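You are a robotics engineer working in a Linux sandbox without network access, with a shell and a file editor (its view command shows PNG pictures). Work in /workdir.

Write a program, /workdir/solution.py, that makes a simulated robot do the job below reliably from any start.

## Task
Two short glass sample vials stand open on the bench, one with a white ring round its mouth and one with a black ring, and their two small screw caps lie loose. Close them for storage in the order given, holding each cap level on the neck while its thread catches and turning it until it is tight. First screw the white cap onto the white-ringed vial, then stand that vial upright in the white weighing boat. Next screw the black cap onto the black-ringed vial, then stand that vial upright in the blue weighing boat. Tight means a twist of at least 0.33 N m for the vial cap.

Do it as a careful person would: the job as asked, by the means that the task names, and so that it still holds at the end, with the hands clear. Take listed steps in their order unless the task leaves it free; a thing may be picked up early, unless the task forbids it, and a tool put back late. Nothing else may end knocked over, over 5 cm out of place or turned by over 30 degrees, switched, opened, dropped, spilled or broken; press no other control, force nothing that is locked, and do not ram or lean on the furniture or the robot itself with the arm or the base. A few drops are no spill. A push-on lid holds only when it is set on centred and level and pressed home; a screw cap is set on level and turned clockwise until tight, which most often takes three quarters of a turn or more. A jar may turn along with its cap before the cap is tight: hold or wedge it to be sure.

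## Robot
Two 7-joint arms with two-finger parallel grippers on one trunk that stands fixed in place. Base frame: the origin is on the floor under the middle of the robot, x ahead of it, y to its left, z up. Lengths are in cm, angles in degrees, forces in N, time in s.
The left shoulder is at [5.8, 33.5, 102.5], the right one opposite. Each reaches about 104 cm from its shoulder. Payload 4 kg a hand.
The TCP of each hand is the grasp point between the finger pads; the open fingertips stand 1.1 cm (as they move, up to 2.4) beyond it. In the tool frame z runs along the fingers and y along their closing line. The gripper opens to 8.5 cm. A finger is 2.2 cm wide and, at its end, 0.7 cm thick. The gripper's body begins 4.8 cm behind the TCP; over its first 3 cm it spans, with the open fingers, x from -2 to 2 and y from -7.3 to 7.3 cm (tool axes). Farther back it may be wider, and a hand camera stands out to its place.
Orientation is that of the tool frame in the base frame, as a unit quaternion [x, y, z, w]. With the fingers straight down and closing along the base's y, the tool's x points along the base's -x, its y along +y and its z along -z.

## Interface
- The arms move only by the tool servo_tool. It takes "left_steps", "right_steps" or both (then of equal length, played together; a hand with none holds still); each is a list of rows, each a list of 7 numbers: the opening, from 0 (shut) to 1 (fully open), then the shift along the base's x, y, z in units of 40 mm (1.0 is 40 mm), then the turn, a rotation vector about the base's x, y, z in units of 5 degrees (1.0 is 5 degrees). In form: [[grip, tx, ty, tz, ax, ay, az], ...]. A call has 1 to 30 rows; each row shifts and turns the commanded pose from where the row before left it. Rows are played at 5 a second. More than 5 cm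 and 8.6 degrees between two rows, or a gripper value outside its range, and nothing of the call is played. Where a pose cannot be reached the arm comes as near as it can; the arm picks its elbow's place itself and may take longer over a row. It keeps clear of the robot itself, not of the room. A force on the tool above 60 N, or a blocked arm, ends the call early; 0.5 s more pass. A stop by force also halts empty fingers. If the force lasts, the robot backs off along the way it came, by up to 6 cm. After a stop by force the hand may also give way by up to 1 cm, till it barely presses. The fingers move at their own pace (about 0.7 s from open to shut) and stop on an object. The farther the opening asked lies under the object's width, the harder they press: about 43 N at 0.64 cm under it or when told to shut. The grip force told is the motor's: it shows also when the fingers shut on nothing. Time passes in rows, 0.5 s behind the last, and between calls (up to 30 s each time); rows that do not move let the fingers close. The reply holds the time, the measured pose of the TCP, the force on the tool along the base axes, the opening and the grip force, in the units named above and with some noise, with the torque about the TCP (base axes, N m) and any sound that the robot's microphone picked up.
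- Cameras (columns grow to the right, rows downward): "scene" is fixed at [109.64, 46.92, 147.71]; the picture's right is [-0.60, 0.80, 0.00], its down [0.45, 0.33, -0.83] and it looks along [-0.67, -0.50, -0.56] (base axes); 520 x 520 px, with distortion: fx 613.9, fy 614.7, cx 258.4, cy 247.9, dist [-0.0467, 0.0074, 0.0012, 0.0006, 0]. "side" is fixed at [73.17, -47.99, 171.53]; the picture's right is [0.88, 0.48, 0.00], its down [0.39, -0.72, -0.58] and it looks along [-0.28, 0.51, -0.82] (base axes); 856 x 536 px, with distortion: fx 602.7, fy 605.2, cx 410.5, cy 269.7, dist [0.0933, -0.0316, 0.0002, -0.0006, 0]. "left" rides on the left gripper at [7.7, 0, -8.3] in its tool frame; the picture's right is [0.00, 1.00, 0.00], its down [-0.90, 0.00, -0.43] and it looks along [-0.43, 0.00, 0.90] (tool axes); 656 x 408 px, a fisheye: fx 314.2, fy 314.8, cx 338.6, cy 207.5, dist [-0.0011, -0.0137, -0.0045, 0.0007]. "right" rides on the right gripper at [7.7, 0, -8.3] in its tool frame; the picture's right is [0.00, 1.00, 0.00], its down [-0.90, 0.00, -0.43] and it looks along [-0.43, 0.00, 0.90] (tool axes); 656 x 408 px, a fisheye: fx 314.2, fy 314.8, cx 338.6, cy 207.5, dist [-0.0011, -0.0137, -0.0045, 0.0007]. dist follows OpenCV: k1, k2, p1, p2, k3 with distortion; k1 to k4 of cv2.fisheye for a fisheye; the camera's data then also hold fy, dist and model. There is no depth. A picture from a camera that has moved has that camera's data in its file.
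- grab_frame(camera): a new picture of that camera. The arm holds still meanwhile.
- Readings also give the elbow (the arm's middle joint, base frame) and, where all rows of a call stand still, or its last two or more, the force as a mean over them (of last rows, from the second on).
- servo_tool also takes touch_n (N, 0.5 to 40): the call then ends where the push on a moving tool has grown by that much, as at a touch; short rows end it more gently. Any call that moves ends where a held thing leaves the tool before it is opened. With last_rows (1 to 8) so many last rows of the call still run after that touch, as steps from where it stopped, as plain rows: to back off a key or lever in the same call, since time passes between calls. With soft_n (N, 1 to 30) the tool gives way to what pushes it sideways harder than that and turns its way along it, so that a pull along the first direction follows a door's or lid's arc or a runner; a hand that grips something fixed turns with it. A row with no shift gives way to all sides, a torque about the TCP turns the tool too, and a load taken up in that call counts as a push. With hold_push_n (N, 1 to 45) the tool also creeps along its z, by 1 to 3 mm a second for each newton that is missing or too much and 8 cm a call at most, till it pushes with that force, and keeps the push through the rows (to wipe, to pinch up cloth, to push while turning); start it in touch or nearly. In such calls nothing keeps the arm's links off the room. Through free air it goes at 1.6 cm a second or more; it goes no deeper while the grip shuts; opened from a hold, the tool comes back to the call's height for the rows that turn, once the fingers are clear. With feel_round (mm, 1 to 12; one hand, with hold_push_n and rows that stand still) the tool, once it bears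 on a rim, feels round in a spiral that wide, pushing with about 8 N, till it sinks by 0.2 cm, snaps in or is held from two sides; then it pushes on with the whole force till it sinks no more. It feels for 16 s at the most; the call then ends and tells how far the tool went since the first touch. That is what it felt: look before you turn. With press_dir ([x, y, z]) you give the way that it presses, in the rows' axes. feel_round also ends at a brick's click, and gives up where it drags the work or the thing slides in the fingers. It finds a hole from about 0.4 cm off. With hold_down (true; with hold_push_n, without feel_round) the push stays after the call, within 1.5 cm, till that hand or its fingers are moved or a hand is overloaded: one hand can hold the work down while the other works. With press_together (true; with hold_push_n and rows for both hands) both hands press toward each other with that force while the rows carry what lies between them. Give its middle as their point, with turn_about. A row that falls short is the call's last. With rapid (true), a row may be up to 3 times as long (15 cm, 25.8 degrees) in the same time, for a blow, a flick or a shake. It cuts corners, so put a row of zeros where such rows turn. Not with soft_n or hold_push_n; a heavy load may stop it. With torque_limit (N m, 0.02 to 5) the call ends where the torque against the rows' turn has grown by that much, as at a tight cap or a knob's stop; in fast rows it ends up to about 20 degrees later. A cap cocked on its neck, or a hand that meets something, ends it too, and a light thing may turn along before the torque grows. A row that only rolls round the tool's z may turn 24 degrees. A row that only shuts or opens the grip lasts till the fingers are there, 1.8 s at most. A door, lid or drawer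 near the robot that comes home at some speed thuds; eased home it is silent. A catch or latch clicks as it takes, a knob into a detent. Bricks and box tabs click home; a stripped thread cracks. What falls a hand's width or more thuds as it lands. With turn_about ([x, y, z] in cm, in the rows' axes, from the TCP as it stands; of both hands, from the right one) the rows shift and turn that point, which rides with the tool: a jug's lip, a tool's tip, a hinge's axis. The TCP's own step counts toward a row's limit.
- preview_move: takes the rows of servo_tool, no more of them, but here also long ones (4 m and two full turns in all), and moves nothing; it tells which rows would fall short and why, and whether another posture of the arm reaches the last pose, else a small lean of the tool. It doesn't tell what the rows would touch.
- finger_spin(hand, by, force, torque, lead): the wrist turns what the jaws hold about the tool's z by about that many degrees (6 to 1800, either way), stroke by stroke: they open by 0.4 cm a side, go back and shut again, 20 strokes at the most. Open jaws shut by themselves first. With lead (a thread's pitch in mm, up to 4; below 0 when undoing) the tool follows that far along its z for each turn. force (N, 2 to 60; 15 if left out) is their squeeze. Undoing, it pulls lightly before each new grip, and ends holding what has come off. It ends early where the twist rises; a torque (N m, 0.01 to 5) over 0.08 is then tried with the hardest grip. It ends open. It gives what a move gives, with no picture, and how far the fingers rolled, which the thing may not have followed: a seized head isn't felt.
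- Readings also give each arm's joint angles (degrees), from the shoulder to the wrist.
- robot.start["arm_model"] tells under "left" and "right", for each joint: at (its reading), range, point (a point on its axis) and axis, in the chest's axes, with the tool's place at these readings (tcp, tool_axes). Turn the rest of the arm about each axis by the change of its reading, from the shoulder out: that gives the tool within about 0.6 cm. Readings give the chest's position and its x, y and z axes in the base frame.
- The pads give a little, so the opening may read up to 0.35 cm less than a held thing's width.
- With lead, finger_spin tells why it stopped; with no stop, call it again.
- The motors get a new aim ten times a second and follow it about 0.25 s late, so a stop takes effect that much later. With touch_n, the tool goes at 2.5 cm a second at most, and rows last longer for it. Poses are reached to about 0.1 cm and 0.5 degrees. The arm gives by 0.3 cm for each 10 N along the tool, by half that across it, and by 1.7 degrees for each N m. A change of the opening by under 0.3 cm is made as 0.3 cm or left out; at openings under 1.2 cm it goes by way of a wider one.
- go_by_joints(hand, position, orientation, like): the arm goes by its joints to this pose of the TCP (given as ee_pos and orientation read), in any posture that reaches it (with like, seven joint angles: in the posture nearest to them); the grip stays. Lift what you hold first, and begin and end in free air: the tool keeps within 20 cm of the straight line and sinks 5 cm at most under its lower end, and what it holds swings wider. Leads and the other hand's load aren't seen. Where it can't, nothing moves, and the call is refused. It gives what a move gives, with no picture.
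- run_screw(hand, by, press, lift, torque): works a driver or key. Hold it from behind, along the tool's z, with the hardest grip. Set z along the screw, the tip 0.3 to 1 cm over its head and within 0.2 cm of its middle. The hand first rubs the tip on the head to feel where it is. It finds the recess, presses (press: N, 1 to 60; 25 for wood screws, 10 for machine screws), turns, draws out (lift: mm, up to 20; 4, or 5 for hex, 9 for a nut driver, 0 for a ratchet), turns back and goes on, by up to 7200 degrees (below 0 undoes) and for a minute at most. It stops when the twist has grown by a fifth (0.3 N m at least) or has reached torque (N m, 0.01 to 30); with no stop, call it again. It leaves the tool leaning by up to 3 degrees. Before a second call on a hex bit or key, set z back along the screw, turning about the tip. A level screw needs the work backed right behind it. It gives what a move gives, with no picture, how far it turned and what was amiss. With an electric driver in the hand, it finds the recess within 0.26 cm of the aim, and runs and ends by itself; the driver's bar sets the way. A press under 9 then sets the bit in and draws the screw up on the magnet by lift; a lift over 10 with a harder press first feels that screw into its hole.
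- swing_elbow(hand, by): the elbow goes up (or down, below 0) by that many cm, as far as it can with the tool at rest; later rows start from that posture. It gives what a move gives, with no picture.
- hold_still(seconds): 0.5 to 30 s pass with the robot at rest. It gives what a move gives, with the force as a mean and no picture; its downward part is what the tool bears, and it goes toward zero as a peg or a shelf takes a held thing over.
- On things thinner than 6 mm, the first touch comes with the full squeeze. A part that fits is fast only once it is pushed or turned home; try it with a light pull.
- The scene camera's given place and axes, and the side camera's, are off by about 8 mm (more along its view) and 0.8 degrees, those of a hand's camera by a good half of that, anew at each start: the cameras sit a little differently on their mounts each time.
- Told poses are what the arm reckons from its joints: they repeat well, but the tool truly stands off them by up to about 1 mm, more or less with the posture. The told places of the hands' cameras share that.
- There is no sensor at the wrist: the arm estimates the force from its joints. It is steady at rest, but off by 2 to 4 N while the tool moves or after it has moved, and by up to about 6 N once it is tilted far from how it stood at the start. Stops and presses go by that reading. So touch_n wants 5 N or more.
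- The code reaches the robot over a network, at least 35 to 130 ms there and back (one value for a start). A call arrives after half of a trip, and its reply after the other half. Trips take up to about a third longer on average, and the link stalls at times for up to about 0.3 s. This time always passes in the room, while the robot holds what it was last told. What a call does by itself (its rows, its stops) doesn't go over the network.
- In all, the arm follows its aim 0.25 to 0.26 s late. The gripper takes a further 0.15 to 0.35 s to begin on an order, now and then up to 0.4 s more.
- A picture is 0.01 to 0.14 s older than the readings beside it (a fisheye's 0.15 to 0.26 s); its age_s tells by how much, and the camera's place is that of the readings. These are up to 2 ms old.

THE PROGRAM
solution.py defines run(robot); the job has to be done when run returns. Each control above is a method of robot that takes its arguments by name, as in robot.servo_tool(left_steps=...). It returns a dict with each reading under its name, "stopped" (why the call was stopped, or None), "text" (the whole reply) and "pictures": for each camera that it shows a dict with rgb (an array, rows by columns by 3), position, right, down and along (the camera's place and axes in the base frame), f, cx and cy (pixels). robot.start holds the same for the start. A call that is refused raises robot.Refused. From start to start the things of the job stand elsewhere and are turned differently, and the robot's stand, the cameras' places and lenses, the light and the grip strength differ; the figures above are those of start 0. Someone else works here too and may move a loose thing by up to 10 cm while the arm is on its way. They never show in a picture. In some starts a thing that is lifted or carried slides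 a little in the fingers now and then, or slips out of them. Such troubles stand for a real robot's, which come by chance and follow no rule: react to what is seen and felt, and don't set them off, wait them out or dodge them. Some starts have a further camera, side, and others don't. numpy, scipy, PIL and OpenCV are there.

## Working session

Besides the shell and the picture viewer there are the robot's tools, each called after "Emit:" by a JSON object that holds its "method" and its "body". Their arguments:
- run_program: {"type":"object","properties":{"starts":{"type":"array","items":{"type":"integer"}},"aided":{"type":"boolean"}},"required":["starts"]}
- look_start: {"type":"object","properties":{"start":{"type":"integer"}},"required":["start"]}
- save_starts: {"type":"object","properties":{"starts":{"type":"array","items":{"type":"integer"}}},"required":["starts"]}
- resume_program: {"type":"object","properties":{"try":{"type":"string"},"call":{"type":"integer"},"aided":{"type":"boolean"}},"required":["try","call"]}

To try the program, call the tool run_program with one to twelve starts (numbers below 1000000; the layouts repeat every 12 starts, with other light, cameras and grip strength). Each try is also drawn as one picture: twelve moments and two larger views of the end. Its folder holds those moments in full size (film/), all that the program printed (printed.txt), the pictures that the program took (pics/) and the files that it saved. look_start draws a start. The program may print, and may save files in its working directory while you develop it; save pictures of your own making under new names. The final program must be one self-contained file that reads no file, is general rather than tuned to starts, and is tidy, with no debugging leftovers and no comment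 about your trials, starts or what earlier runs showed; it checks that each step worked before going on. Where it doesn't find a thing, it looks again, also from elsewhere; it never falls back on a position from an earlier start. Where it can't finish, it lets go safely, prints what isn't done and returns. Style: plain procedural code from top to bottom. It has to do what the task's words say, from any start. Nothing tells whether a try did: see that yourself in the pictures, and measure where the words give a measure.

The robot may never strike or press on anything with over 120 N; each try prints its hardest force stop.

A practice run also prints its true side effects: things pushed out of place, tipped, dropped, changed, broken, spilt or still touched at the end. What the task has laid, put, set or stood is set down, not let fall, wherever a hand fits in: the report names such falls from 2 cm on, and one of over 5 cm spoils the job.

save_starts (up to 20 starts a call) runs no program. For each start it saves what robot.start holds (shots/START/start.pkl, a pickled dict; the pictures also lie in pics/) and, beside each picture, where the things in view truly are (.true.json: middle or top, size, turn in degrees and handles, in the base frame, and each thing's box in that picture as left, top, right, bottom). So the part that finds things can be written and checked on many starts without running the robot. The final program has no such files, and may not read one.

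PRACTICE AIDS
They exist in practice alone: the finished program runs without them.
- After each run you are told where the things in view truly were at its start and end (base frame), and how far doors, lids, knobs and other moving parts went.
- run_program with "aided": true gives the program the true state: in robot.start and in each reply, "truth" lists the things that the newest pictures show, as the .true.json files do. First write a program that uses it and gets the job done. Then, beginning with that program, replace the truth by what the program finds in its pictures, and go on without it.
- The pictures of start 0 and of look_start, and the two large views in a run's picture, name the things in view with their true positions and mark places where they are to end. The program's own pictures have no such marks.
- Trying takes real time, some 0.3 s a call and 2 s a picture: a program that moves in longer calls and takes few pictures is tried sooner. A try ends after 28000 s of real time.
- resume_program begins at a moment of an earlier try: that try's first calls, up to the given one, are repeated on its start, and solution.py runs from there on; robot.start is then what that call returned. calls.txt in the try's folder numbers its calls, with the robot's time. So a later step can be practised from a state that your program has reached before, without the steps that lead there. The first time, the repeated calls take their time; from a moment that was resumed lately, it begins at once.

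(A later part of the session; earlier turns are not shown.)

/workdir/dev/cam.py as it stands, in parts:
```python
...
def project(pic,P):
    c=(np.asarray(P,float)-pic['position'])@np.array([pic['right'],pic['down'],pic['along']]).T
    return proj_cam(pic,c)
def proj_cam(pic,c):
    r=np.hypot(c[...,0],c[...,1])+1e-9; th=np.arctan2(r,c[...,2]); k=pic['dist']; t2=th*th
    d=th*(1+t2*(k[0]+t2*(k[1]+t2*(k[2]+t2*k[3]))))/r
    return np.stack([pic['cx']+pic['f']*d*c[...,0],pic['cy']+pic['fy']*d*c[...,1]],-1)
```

```bash
cd /workdir && ls && ls dev runs && cat dev/lib0.py dev/kin.py dev/cam.py && cat mont.py crop.py
```

```text
crop.py
dev
dump.py
mont.py
pics
runs
shots
solution.py
start0
t.py
dev:
cam.py
e1.py
e2.py
e3.py
e4.py
e5.py
e6.py
kin.py
lib0.py

runs:
002_start0
003_start0
004_start0
005_start0
006_start0
007_start1
007_start10
007_start11
007_start12
007_start2
007_start3
007_start4
007_start5
007_start6
007_start7
007_start8
007_start9
import numpy as np, pickle, math
from scipy.spatial.transform import Rotation as Rot, Slerp
S={}
LOG=[]
def note(r,tag=''):
    S['r']=r
    LOG.append((tag,{k:v for k,v in r.items()}))
    return r
def pose(h):
    r=S['r']; return np.array(r[h+'_ee_pos'],float), Rot.from_quat(r[h+'_orientation'])
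def lean(az,t):
    a,t=np.radians([az,t])
    z=np.array([np.sin(t)*np.cos(a),np.sin(t)*np.sin(a),-np.cos(t)])
    x=np.array([np.cos(t)*np.cos(a),np.cos(t)*np.sin(a),np.sin(t)])
    return Rot.from_matrix(np.c_[x,np.cross(z,x),z])
def brief(r,hs=('left','right')):
    s='t=%.1f stop=%s'%(r['time'],r['stopped'])
    for h in hs:
        s+='\n   %s p=%s q=%s w=%s ff=%s F=%s T=%s J=%s'%(h[0],r[h+'_ee_pos'],r[h+'_orientation'],r[h+'_width'],r[h+'_finger_force'],r[h+'_ft_force'],r[h+'_ft_torque'],r[h+'_joint angles'])
    return s
def go(robot,goals,step=3.5,turn=7.5,tail=1,say=True,**kw):
    # goals: hand -> (pos, Rot or None, grip or None)
    n=1; D={}
    for h,(p,R,g) in goals.items():
        p0,R0=pose(h)
        d=np.zeros(3) if p is None else np.array(p,float)-p0
        w=np.zeros(3) if R is None else (R*R0.inv()).as_rotvec(degrees=True)
        if g is not None: S[h]=g
        D[h]=(d,w); n=max(n,math.ceil(np.linalg.norm(d)/step),math.ceil(np.linalg.norm(w)/turn))
    rows={h:[[S[h],*(d/n/4),*(w/n/5)]]*n+[[S[h],0,0,0,0,0,0]]*tail for h,(d,w) in D.items()}
    for i in range(0,n+tail,30):
        r=note(robot.servo_tool(**{h+'_steps':[[float(x) for x in q] for q in v[i:i+30]] for h,v in rows.items()},**kw))
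        if r['stopped']: break
    if say:
        print('go',{h:(None if p is None else np.round(p,2).tolist()) for h,(p,R,g) in goals.items()},brief(r,goals), list(r['pictures']))
    return r
def shot(robot,cam,tag=''):
    r=robot.grab_frame(camera=cam)
    LOG.append((tag,r)); return r
def begin(robot):
    S.update(left=1.0,right=1.0); note(robot.start,'start')
def save():
    pickle.dump(LOG,open('log.pkl','wb'))
def fk(model,q):
    R=np.eye(3); t=np.array([0,0,102.48]); pts=[]; axs=[]
    for p,a,q0,qi in zip(model['point'],model['axis'],model['at'],q):
        p=np.array(p); a=np.array(a)/np.linalg.norm(a)
        pts.append(R@p+t); axs.append(R@a)
        Q=Rot.from_rotvec(a*np.radians(qi-q0)).as_matrix()
        t=t+R@(p-Q@p); R=R@Q
    return R@np.array(model['tcp'])+t, Rot.from_matrix(R@np.array(model['tool_axes']).T), np.array(pts), np.array(axs)
def ik(model,p,R,seed):
    q=np.array(seed,float); lo,hi=np.array(model['range']).T
    for it in range(80):
        p0,R0,pts,axs=fk(model,q)
        e=np.r_[(p-p0)/30,(R*R0.inv()).as_rotvec()]
        if np.linalg.norm(e)<1e-3: return q
        J=np.r_[np.cross(axs,p0-pts).T/30,axs.T]
        dq=np.degrees(J.T@np.linalg.solve(J@J.T+1e-3*np.eye(6),e))
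        q=np.clip(q+dq*min(1,15/np.abs(dq).max()),lo+3,hi-3)
    return None
import numpy as np, cv2, pickle, json
from scipy.spatial.transform import Rotation as Rot
def project(pic,P):
    c=(np.asarray(P,float)-pic['position'])@np.array([pic['right'],pic['down'],pic['along']]).T
    return proj_cam(pic,c)
def proj_cam(pic,c):
    r=np.hypot(c[...,0],c[...,1])+1e-9; th=np.arctan2(r,c[...,2]); k=pic['dist']; t2=th*th
    d=th*(1+t2*(k[0]+t2*(k[1]+t2*(k[2]+t2*k[3]))))/r
    return np.stack([pic['cx']+pic['f']*d*c[...,0],pic['cy']+pic['fy']*d*c[...,1]],-1)
import sys, cv2, numpy as np
out=sys.argv[1]; cols=int(sys.argv[2]); sc=float(sys.argv[3])
ims=[cv2.imread(f) for f in sys.argv[4:]]
names=sys.argv[4:]
ims=[(cv2.resize(i,None,fx=sc,fy=sc,interpolation=cv2.INTER_AREA if sc<1 else cv2.INTER_CUBIC),n) for i,n in zip(ims,names) if i is not None]
h=max(i.shape[0] for i,_ in ims); w=max(i.shape[1] for i,_ in ims)
rows=(len(ims)+cols-1)//cols
M=np.zeros((rows*h,cols*w,3),np.uint8)
for k,(i,n) in enumerate(ims):
    i=i.copy(); cv2.putText(i,n[-34:],(3,12),0,0.4,(0,255,255),1)
    M[k//cols*h:k//cols*h+i.shape[0],k%cols*w:k%cols*w+i.shape[1]]=i
cv2.imwrite(out,M)
import sys, cv2, numpy as np
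# crop.py out cols half scale  file:u:v ...
out=sys.argv[1]; cols=int(sys.argv[2]); half=int(sys.argv[3]); sc=float(sys.argv[4])
ims=[]
for a in sys.argv[5:]:
    f,u,v=a.split(':'); u=int(u); v=int(v)
    i=cv2.copyMakeBorder(cv2.imread(f),half,half,half,half,0)[v:v+2*half,u:u+2*half]
    i=cv2.resize(i,None,fx=sc,fy=sc,interpolation=cv2.INTER_CUBIC)
    cv2.putText(i,f[-22:],(3,12),0,0.4,(0,255,255),1); ims.append(i)
h,w=ims[0].shape[:2]; rows=(len(ims)+cols-1)//cols
M=np.zeros((rows*h,cols*w,3),np.uint8)
for k,i in enumerate(ims): M[k//cols*h:k//cols*h+h,k%cols*w:k%cols*w+w]=i
cv2.imwrite(out,M)
```

```bash
cd /workdir && ls dev/e*.py && cat dev/e6.py && cat dev/e5.py | head -120
```

```text
dev/e1.py
dev/e2.py
dev/e3.py
dev/e4.py
dev/e5.py
dev/e6.py
SH={'left':np.array([6,33,102.5]),'right':np.array([6,-33,102.5])}
def reachpose(h,G,daz=0,tmin=0):
    az=np.degrees(np.arctan2(*(G-SH[h])[1::-1]))
    for t in range(tmin,60,5):
        R=lean(az+(daz if t==0 else 0),t)
        if np.linalg.norm(G-R.apply([0,0,31])-SH[h])<70.5: return R
def run(robot):
    begin(robot)
    rng=np.random.default_rng(int(abs(robot.start['left_ee_pos'][0])*100))
    def sh(h,tag):
        r=robot.grab_frame(camera=h); r=dict(r); r['state']={k:v for k,v in S['r'].items() if k.startswith(('left','right'))}
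        LOG.append((tag,r)); return r
    try:
        go(robot,{'left':((45,30,115),lean(270,0),1),'right':((45,-30,115),lean(90,0),1)})
        go(robot,{'left':((64,34,108),lean(0,25),1),'right':((64,-12,108),lean(0,25),1)})
        T=sh('left','survey')['truth']+sh('right','survey')['truth']
        go(robot,{'left':((64,12,108),lean(0,25),1),'right':((64,-34,108),lean(0,25),1)})
        T+=sh('left','survey')['truth']+sh('right','survey')['truth']
        park={'left':((52,36,108),lean(-15,30),1),'right':((52,-36,108),lean(15,30),1)}
        go(robot,park)
        T+=sh('left','park')['truth']+sh('right','park')['truth']
        seen={}
        for t in T:
            if t['name'] in('vial','vial cap','weighing boat') and t['centre'][2]<90: seen[tuple(t['centre'])]=t
        for h,sg in(('left',1),('right',-1)):
            for c,t in sorted(seen.items(),key=lambda k:k[0][1]):
                if (c[1]>0)!=(sg>0): continue
                G=np.array(c)
                hs={'vial':(101,96),'vial cap':(96,),'weighing boat':(97,)}[t['name']]
                for z in hs:
                    G[2]=z
                    R=reachpose(h,G,rng.uniform(-70,70))
                    go(robot,{h:(G,R,0.5 if t['name']!='weighing boat' else 0.33)})
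                    sh(h,t['name']+str(c))
            go(robot,{h:park[h]})
    finally:
        save()
def extra(r): return [l for l in r['text'].split('\n') if not l.startswith(('left','right','chest','time'))]
def line(r):
    T=[t for t in r['truth'] if t['name'] in('vial','vial cap') and abs(t['centre'][1]-26)<2]
    print(r['left_ee_pos'],'F',r['left_ft_force'],'| R',r['right_ft_force'],[(t['centre'],t['tilt']) for t in T],[e[:200] for e in extra(r) if not e.startswith('stopped in')])
def run(robot):
    begin(robot); S.update(left=0,right=0)
    try:
        shot(robot,'right')
        V=np.array([63.47,26.4,86]); u=np.array([.695,.719,0]); v=np.array([-.719,.695,0])
        for d in [.1*v,.2*v,.3*v,.45*v,-.1*v,-.2*v,-.3*v,.1*u,.2*u,.3*u,-.1*u,-.2*u,-.3*u]:
            go(robot,{'left':(V+d+(0,0,9.2),lean(46,0),0)},step=1,say=False)
            go(robot,{'left':(V+d+(0,0,9.0),lean(46,0),0)},step=1,say=False)
            r=go(robot,{'left':(V+d+(0,0,7.3),lean(46,0),0)},step=0.15,touch_n=6,say=False)
            print(np.round([d@u,d@v],2),end=' '); line(r)
            go(robot,{'left':(pose('left')[0]+(0,0,1.3),None,0)},step=1,say=False)
        d=0.35*v
        go(robot,{'left':(V+d+(0,0,9.0),lean(46,0),0)},step=1,say=False)
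        r=go(robot,{'left':(V+d+(0,0,7.3),lean(46,0),0)},step=0.15,touch_n=6,say=False); line(r)
        r=note(robot.servo_tool(left_steps=[[0,0,0,0,0,0,0]]*5,hold_push_n=8,feel_round=4)); line(r); print(r['time'])
    finally:
        save()
```

```bash
cd /workdir && python3 - <<'E'
import pickle,numpy as np,cv2
ims=[]
for s in [12,1,2,3]:
    L=pickle.load(open(f'runs/007_start{s}/log.pkl','rb'))
    k=0
    for tag,r in L:
        if r.get('pictures') and tag in('survey','park'):
            for h,p in r['pictures'].items():
                ims.append(p['rgb'][...,::-1])
    print(s,[ (t) for t,r in L if r.get('pictures')])
M=np.vstack([np.hstack(ims[i*3:i*3+3]) for i in range(4)])
cv2.imwrite('m.png',M)
L=pickle.load(open(f'runs/007_start1/log.pkl','rb'))
for tag,r in L:
    if tag=='survey':
        for t in r['truth']: print(t)
        print({k:v for k,v in list(r['pictures'].values())[0].items() if k!='rgb'})
        print(r['state'])
        break
E
```

```text
12 ['start', 'survey', 'survey', 'survey', 'survey', 'park', 'park', 'weighing boat(60.3, 2.4, 87.0)', 'weighing boat(76.6, 10.6, 87.0)', 'vial cap(67.0, 18.0, 86.6)', 'vial(63.5, 26.4, 89.0)', 'vial(63.5, 26.4, 89.0)', 'vial(56.7, -28.8, 89.0)', 'vial(56.7, -28.8, 89.0)', 'vial cap(67.0, -18.0, 86.6)']
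1 ['start', 'survey', 'survey', 'survey', 'survey', 'park', 'park', 'weighing boat(85.1, 6.7, 87.0)', 'vial(73.0, 18.7, 89.0)', 'vial(73.0, 18.7, 89.0)', 'weighing boat(86.8, 19.4, 87.0)', 'vial cap(77.0, 23.0, 86.6)', 'vial(64.8, 25.2, 89.0)', 'vial(64.8, 25.2, 89.0)', 'vial cap(77.0, -13.0, 86.6)']
2 ['start', 'survey', 'survey', 'survey', 'survey', 'park', 'park', 'vial(79.4, 0.1, 89.0)', 'vial(79.4, 0.1, 89.0)', 'vial(68.5, 2.0, 89.0)', 'vial(68.5, 2.0, 89.0)', 'vial cap(72.0, 18.0, 86.6)', 'weighing boat(77.9, -25.6, 87.0)', 'vial cap(72.0, -18.0, 86.6)', 'weighing boat(79.3, -9.0, 87.0)']
3 ['start', 'survey', 'survey', 'survey', 'survey', 'park', 'park', 'vial cap(72.0, 13.0, 86.6)', 'vial cap(72.0, -23.0, 86.6)', 'vial(63.3, -21.7, 89.0)', 'vial(63.3, -21.7, 89.0)', 'weighing boat(76.0, -14.6, 87.0)', 'weighing boat(83.7, -4.4, 87.0)', 'vial(73.5, -0.5, 89.0)', 'vial(73.5, -0.5, 89.0)']
{'name': 'vial', 'centre': [64.8, 25.2, 89.0], 'size': [2.7, 2.7, 6.0], 'yaw': -164.0, 'tilt': 0, 'foot_top_z': [86.0, 92.0]}
{'name': 'weighing boat', 'centre': [85.1, 6.7, 87.0], 'size': [7.0, 7.0, 2.0], 'yaw': 97.0, 'tilt': 0, 'foot_top_z': [86.0, 88.0]}
{'name': 'vial', 'centre': [73.0, 18.7, 89.0], 'size': [2.7, 2.7, 6.0], 'yaw': 123.0, 'tilt': 0, 'foot_top_z': [86.0, 92.0]}
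{'name': 'weighing boat', 'centre': [86.8, 19.4, 87.0], 'size': [7.0, 7.0, 2.0], 'yaw': 163.0, 'tilt': 0, 'foot_top_z': [86.0, 88.0]}
{'name': 'vial cap', 'centre': [77.0, -13.0, 86.6], 'size': [2.4, 2.4, 1.2], 'yaw': -90.0, 'tilt': 0, 'foot_top_z': [86.0, 87.2]}
{'name': 'vial cap', 'centre': [77.0, 23.0, 86.6], 'size': [2.4, 2.4, 1.2], 'yaw': -90.0, 'tilt': 0, 'foot_top_z': [86.0, 87.2]}
{'name': 'teaspoon', 'centre': [94.0, 33.0, 86.7], 'size': [14.0, 2.9, 1.4], 'yaw': -86.0, 'tilt': 0, 'foot_top_z': [86.0, 87.4], 'handles': [[93.9, 34.9, 86.7]]}
{'name': 'stirring rod', 'centre': [93.0, -25.0, 86.3], 'size': [25.0, 0.7, 0.7], 'yaw': -88.0, 'tilt': 0, 'foot_top_z': [86.0, 86.7]}
{'name': 'vial cap', 'centre': [95.0, 55.0, 95.3], 'size': [2.4, 2.4, 1.2], 'yaw': -90.0, 'tilt': 0, 'foot_top_z': [94.7, 95.9]}
{'name': 'tall vial', 'centre': [95.0, 55.0, 90.8], 'size': [2.7, 2.7, 9.6], 'yaw': -90.0, 'tilt': 0, 'foot_top_z': [86.0, 95.6]}
{'name': 'balance tare button', 'centre': [105.2, 30.0, 91.7], 'handles': [[105.1, 30.0, 91.9]], 'moves': 'slides', 'axis': [0.62, 0.0, -0.79], 'now': -0.0, 'shut_open': [0.0, 0.2]}
{'position': array([ 67.27,  33.97, 118.83]), 'right': array([ 1.3e-03, -1.0e+00,  5.0e-04]), 'down': array([-1.    , -0.0013,  0.0043]), 'along': array([-4.3e-03, -5.0e-04, -1.0e+00]), 'f': 314.2, 'cx': 338.6, 'cy': 207.5, 'fy': 314.8, 'dist': array([-0.0011, -0.0137, -0.0045,  0.0007]), 'model': 'fisheye', 'age_s': 0.232}
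{'left_ee_pos': [63.97, 34.0, 108.1], 'left_orientation': [0.976, 0.0, 0.218, 0.0], 'left_ft_force': [0.4, 1.9, 0.8], 'left_ft_torque': [-0.25, -0.01, -0.17], 'left_width': 8.53, 'left_finger_force': 0.1, 'left_joint angles': [-23.8, 22.8, -33.7, 80.9, 17.8, 55.3, -12.1], 'left_elbow': [20.39, 40.0, 141.4], 'right_ee_pos': [63.95, -11.85, 107.94], 'right_orientation': [0.976, -0.001, 0.217, -0.002], 'right_ft_force': [0.8, -1.2, -1.1], 'right_ft_torque': [0.16, 0.2, 0.06], 'right_width': 8.53, 'right_finger_force': 0.1, 'right_joint angles': [27.6, 25.9, 4.3, 72.1, 9.1, 59.3, -27.2], 'right_elbow': [22.59, -25.02, 140.3], "left joints allow a turn about the tool's z of": [220.0, -180.0], "right joints allow a turn about the tool's z of": [190.0, -220.0]}
```

View /workdir/m.png

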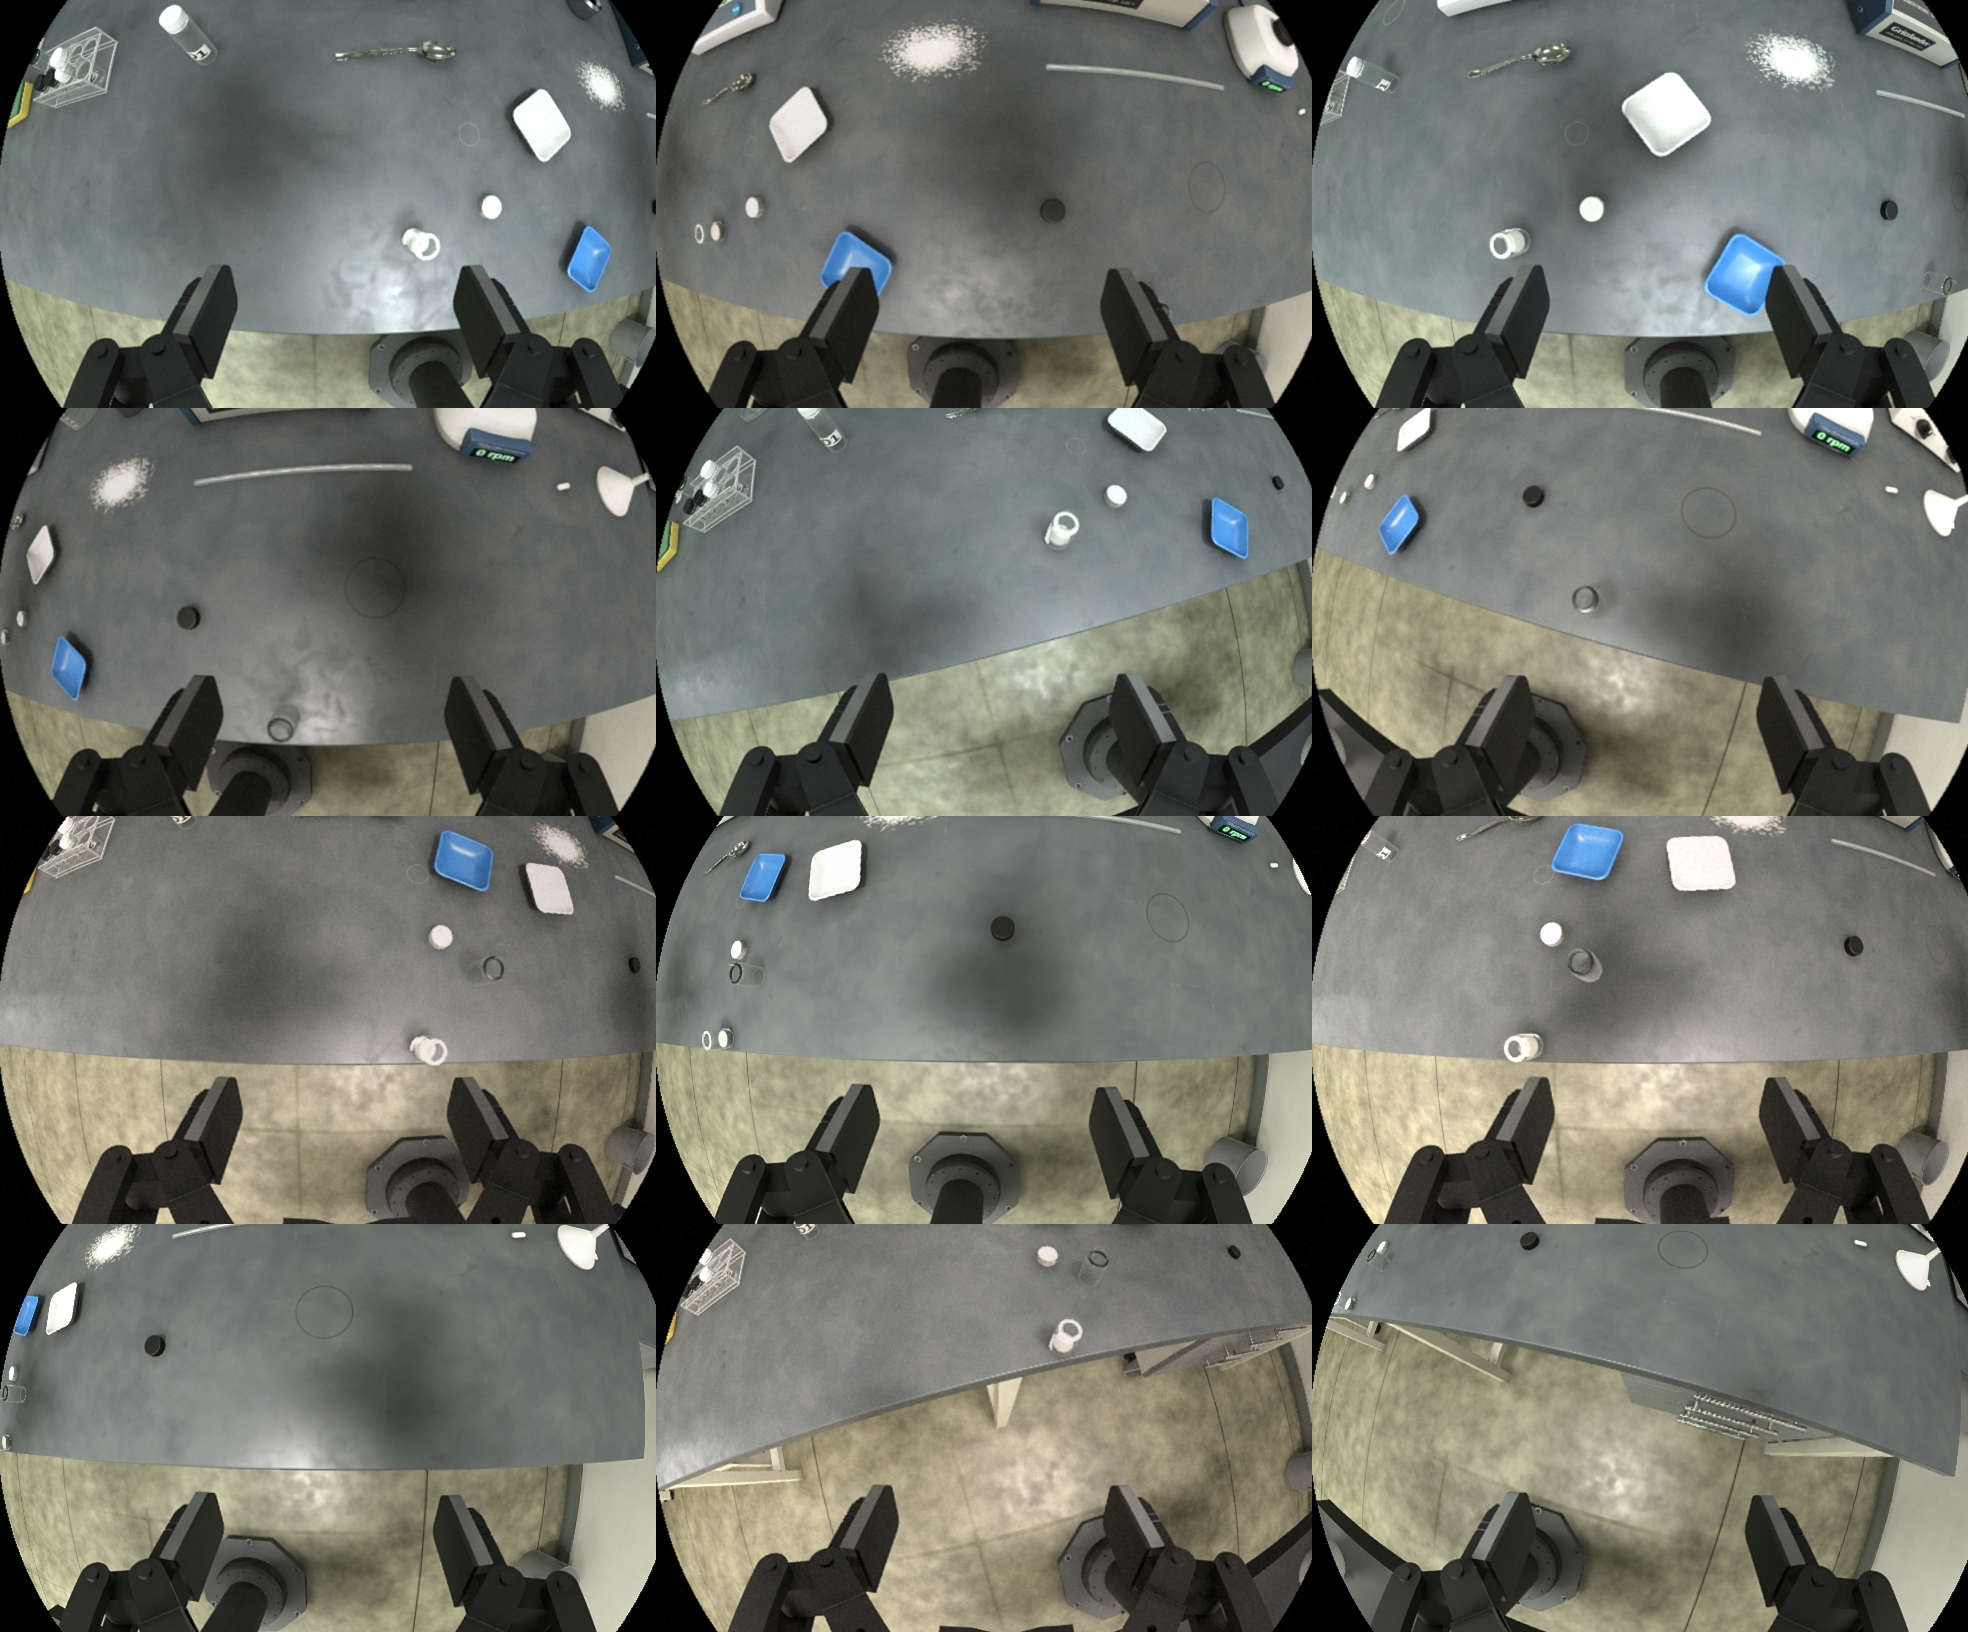

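```bash
cd /workdir && cat > dev/data.py <<'E'
import pickle,numpy as np,cv2,sys,glob
sys.path.insert(0,'/workdir/dev')
from cam import *
LAY={0:[(63.5,26.4),(76.6,10.6),(56.7,-28.8),(60.3,2.4),(67,18),(67,-18)],
1:[(64.8,25.2),(85.1,6.7),(73,18.7),(86.8,19.4),(77,23),(77,-13)],
2:[(79.4,0.1),(79.3,-9),(68.5,2),(77.9,-25.6),(72,18),(72,-18)],
3:[(73.5,-0.5),(83.7,-4.4),(63.3,-21.7),(76,-14.6),(72,13),(72,-23)],
4:[(83.8,-2),(62.8,21.5),(61,10.7),(74.8,3.9),(72,18),(72,-18)],
5:[(63.9,8),(57,9.7),(56,-2.4),(69,-6),(67,18),(67,-18)],
6:[(76.8,9.5),(74,-1.6),(59.7,-14.9),(62.4,-6.7),(72,13),(72,-23)],
7:[(80.5,17.1),(77.7,-3),(65.1,-7.3),(79.7,-17.2),(72,13),(72,-23)],
8:[(69.5,22.2),(63.7,6.8),(67.9,-28.4),(67.9,-8.2),(67,18),(67,-18)],
9:[(74.1,2.1),(84.6,5.8),(79.3,-15.4),(62.9,-5.1),(72,23),(72,-13)],
10:[(55.7,28),(70.6,7.6),(65.9,-23.8),(73.5,-1.8),(67,18),(67,-18)],
11:[(65.5,37.3),(76.4,6.4),(63.5,-18),(80.7,16.4),(72,23),(72,-13)]}
NAMES=['white vial','white boat','black vial','blue boat','white cap','black cap']
def load(s,run='007'):
    L=pickle.load(open(f'/workdir/runs/{run}_start{s}/log.pkl','rb'))
    out=[]
    for tag,r in L:
        if tag!='start' and r.get('pictures'):
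            for h,p in r['pictures'].items():
                out.append(dict(tag=tag,hand=h,pic=p,state=r.get('state'),truth=r.get('truth')))
    return out
def which(s,tag):
    c=eval(tag[tag.index('('):])
    return NAMES[int(np.argmin([np.hypot(c[0]-x,c[1]-y) for x,y in LAY[s%12]]))],np.array(c)
E
python3 - <<'E'
import sys; sys.path.insert(0,'/workdir/dev')
from data import *
rows={n:[] for n in NAMES}
for s in range(1,13):
    for d in load(s):
        if '(' in d['tag']:
            n,c=which(s,d['tag'])
            if 'vial' in n: c[2]=90
            u,v=project(d['pic'],c).astype(int)
            im=cv2.copyMakeBorder(d['pic']['rgb'][...,::-1],300,300,300,300,0)
            u=np.clip(u,0,656);v=np.clip(v,0,408)
            rows[n].append(im[v+220:v+380,u+220:u+380].copy())
R=[]
for n in['white vial','black vial']:
    R.append(np.hstack(rows[n][0::2][:12])); R.append(np.hstack(rows[n][1::2][:12]))
for n in['white cap','black cap']: R.append(np.hstack((rows[n]+[rows[n][0]*0]*3)[:12]))
cv2.imwrite('/workdir/m.png',np.vstack(R))
E
```

```text
(no output)
```

View /workdir/m.png

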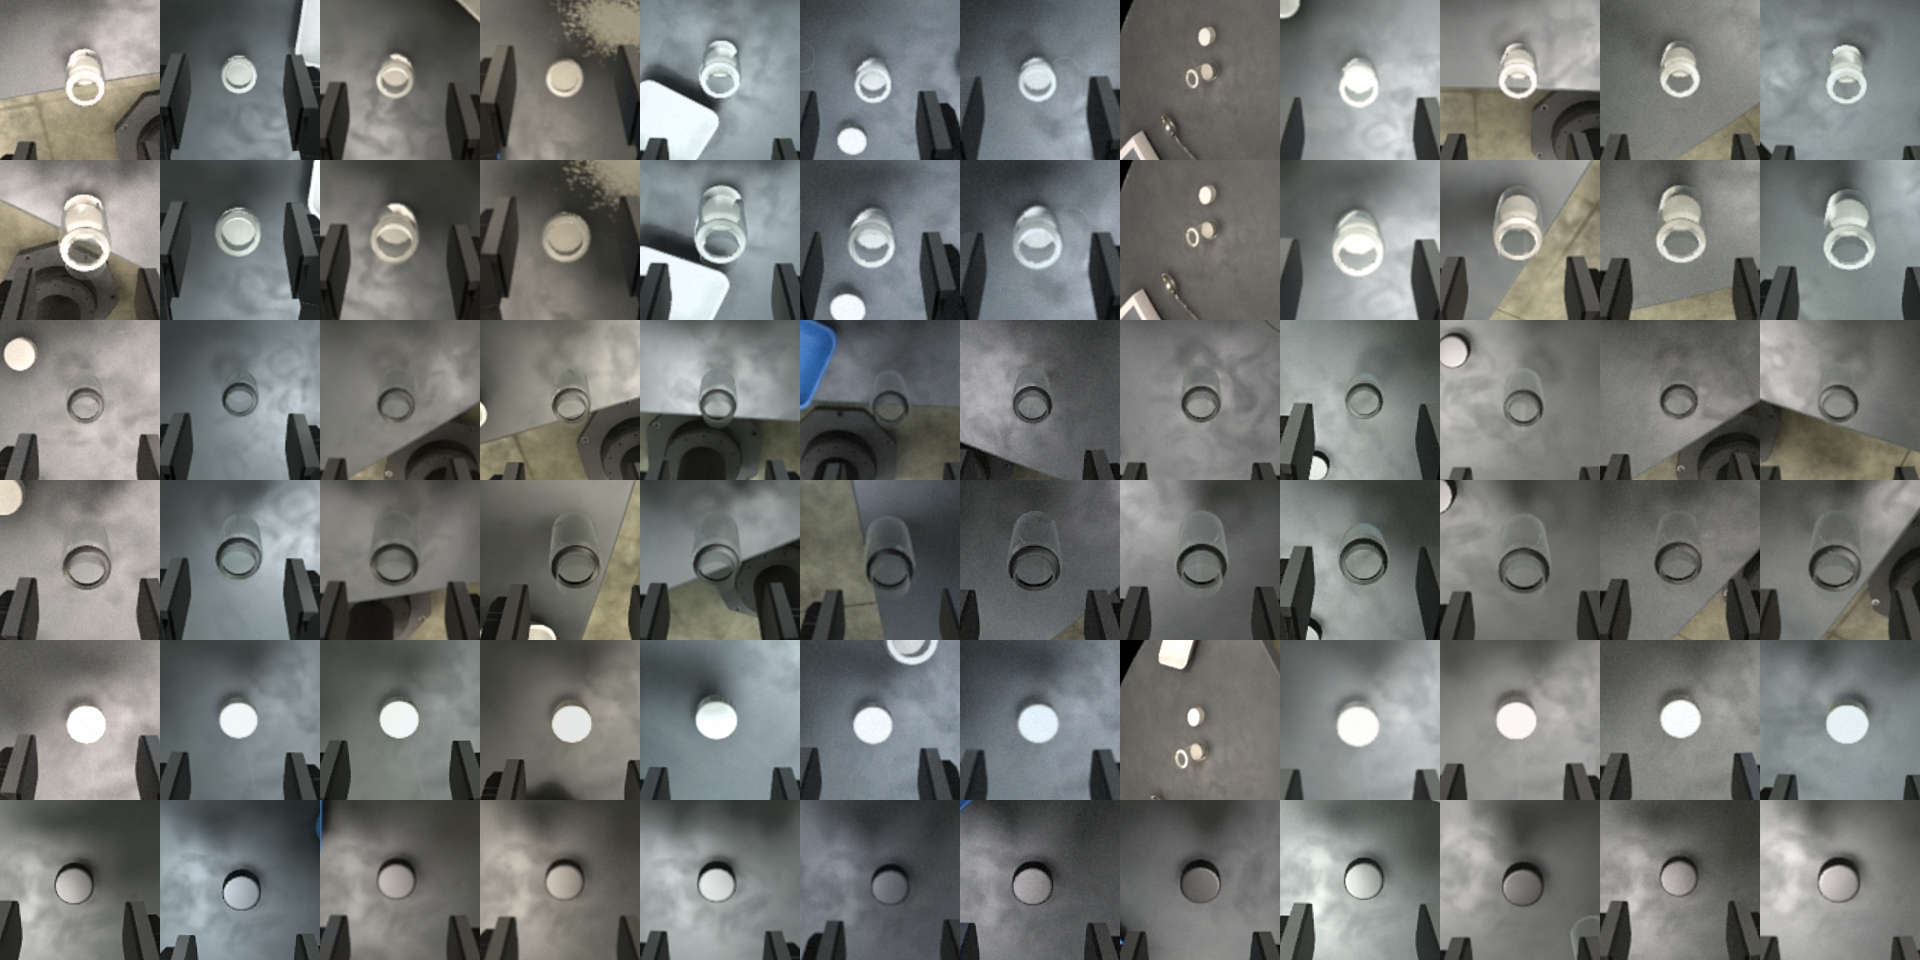

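```bash
cd /workdir && python3 - <<'E'
import sys; sys.path.insert(0,'/workdir/dev')
from data import *
R=[]
for s,h in[(12,'left'),(4,'right'),(9,'left')]:
    D=[d for d in load(s) if d['hand']==h and d['tag']=='survey']
    d=D[0]; im=d['pic']['rgb'][240:408,130:560,::-1].astype(float)
    im=(255*(im/255)**0.5).astype(np.uint8)
    im=cv2.resize(im,None,fx=4,fy=4,interpolation=cv2.INTER_CUBIC)
    A=np.array([[0,1,0],[-.9026,0,-.4305],[-.4305,0,.9026]])
    for sg in(-1,1):
        P=np.array([[x,sg*4.27,z] for x in(-1.1,1.1) for z in(1.1,-2.65)]+[[x,sg*5.0,1.1] for x in(-1.1,1.1)])
        uv=proj_cam(d['pic'],(P-[7.7,0,-8.3])@A.T)
        for u,v in uv: cv2.circle(im,(int((u-130+.5)*4),int((v-240+.5)*4)),3,(0,0,255),-1)
    R.append(im)
    st=d['state']; Rt=Rot.from_quat(st[h+'_orientation']); p=d['pic']
    print(Rt.inv().apply(p['position']-st[h+'_ee_pos']),Rt.inv().apply([p['right'],p['down'],p['along']]))
cv2.imwrite('/workdir/m.png',np.vstack(R))
E
```

```text
[ 7.69243541  0.16469527 -8.24297961] [[ 9.21032284e-04  1.00002613e+00 -1.08485588e-03]
 [-9.01721248e-01  3.28780310e-04 -4.32366630e-01]
 [-4.32280880e-01  1.37273222e-03  9.01735863e-01]]
[ 7.70121498  0.11114106 -8.41246311] [[ 1.08345749e-04  1.00000253e+00  1.14244047e-03]
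 [-9.03815884e-01  5.90593159e-04 -4.27934807e-01]
 [-4.27937334e-01 -9.91854831e-04  9.03812981e-01]]
[ 7.79534504  0.05392341 -8.25752312] [[-5.35682225e-04  1.00000714e+00 -3.53984785e-04]
 [-9.02082264e-01 -5.50638689e-04 -4.31609472e-01]
 [-4.31603573e-01  1.32518469e-04  9.02077690e-01]]
```

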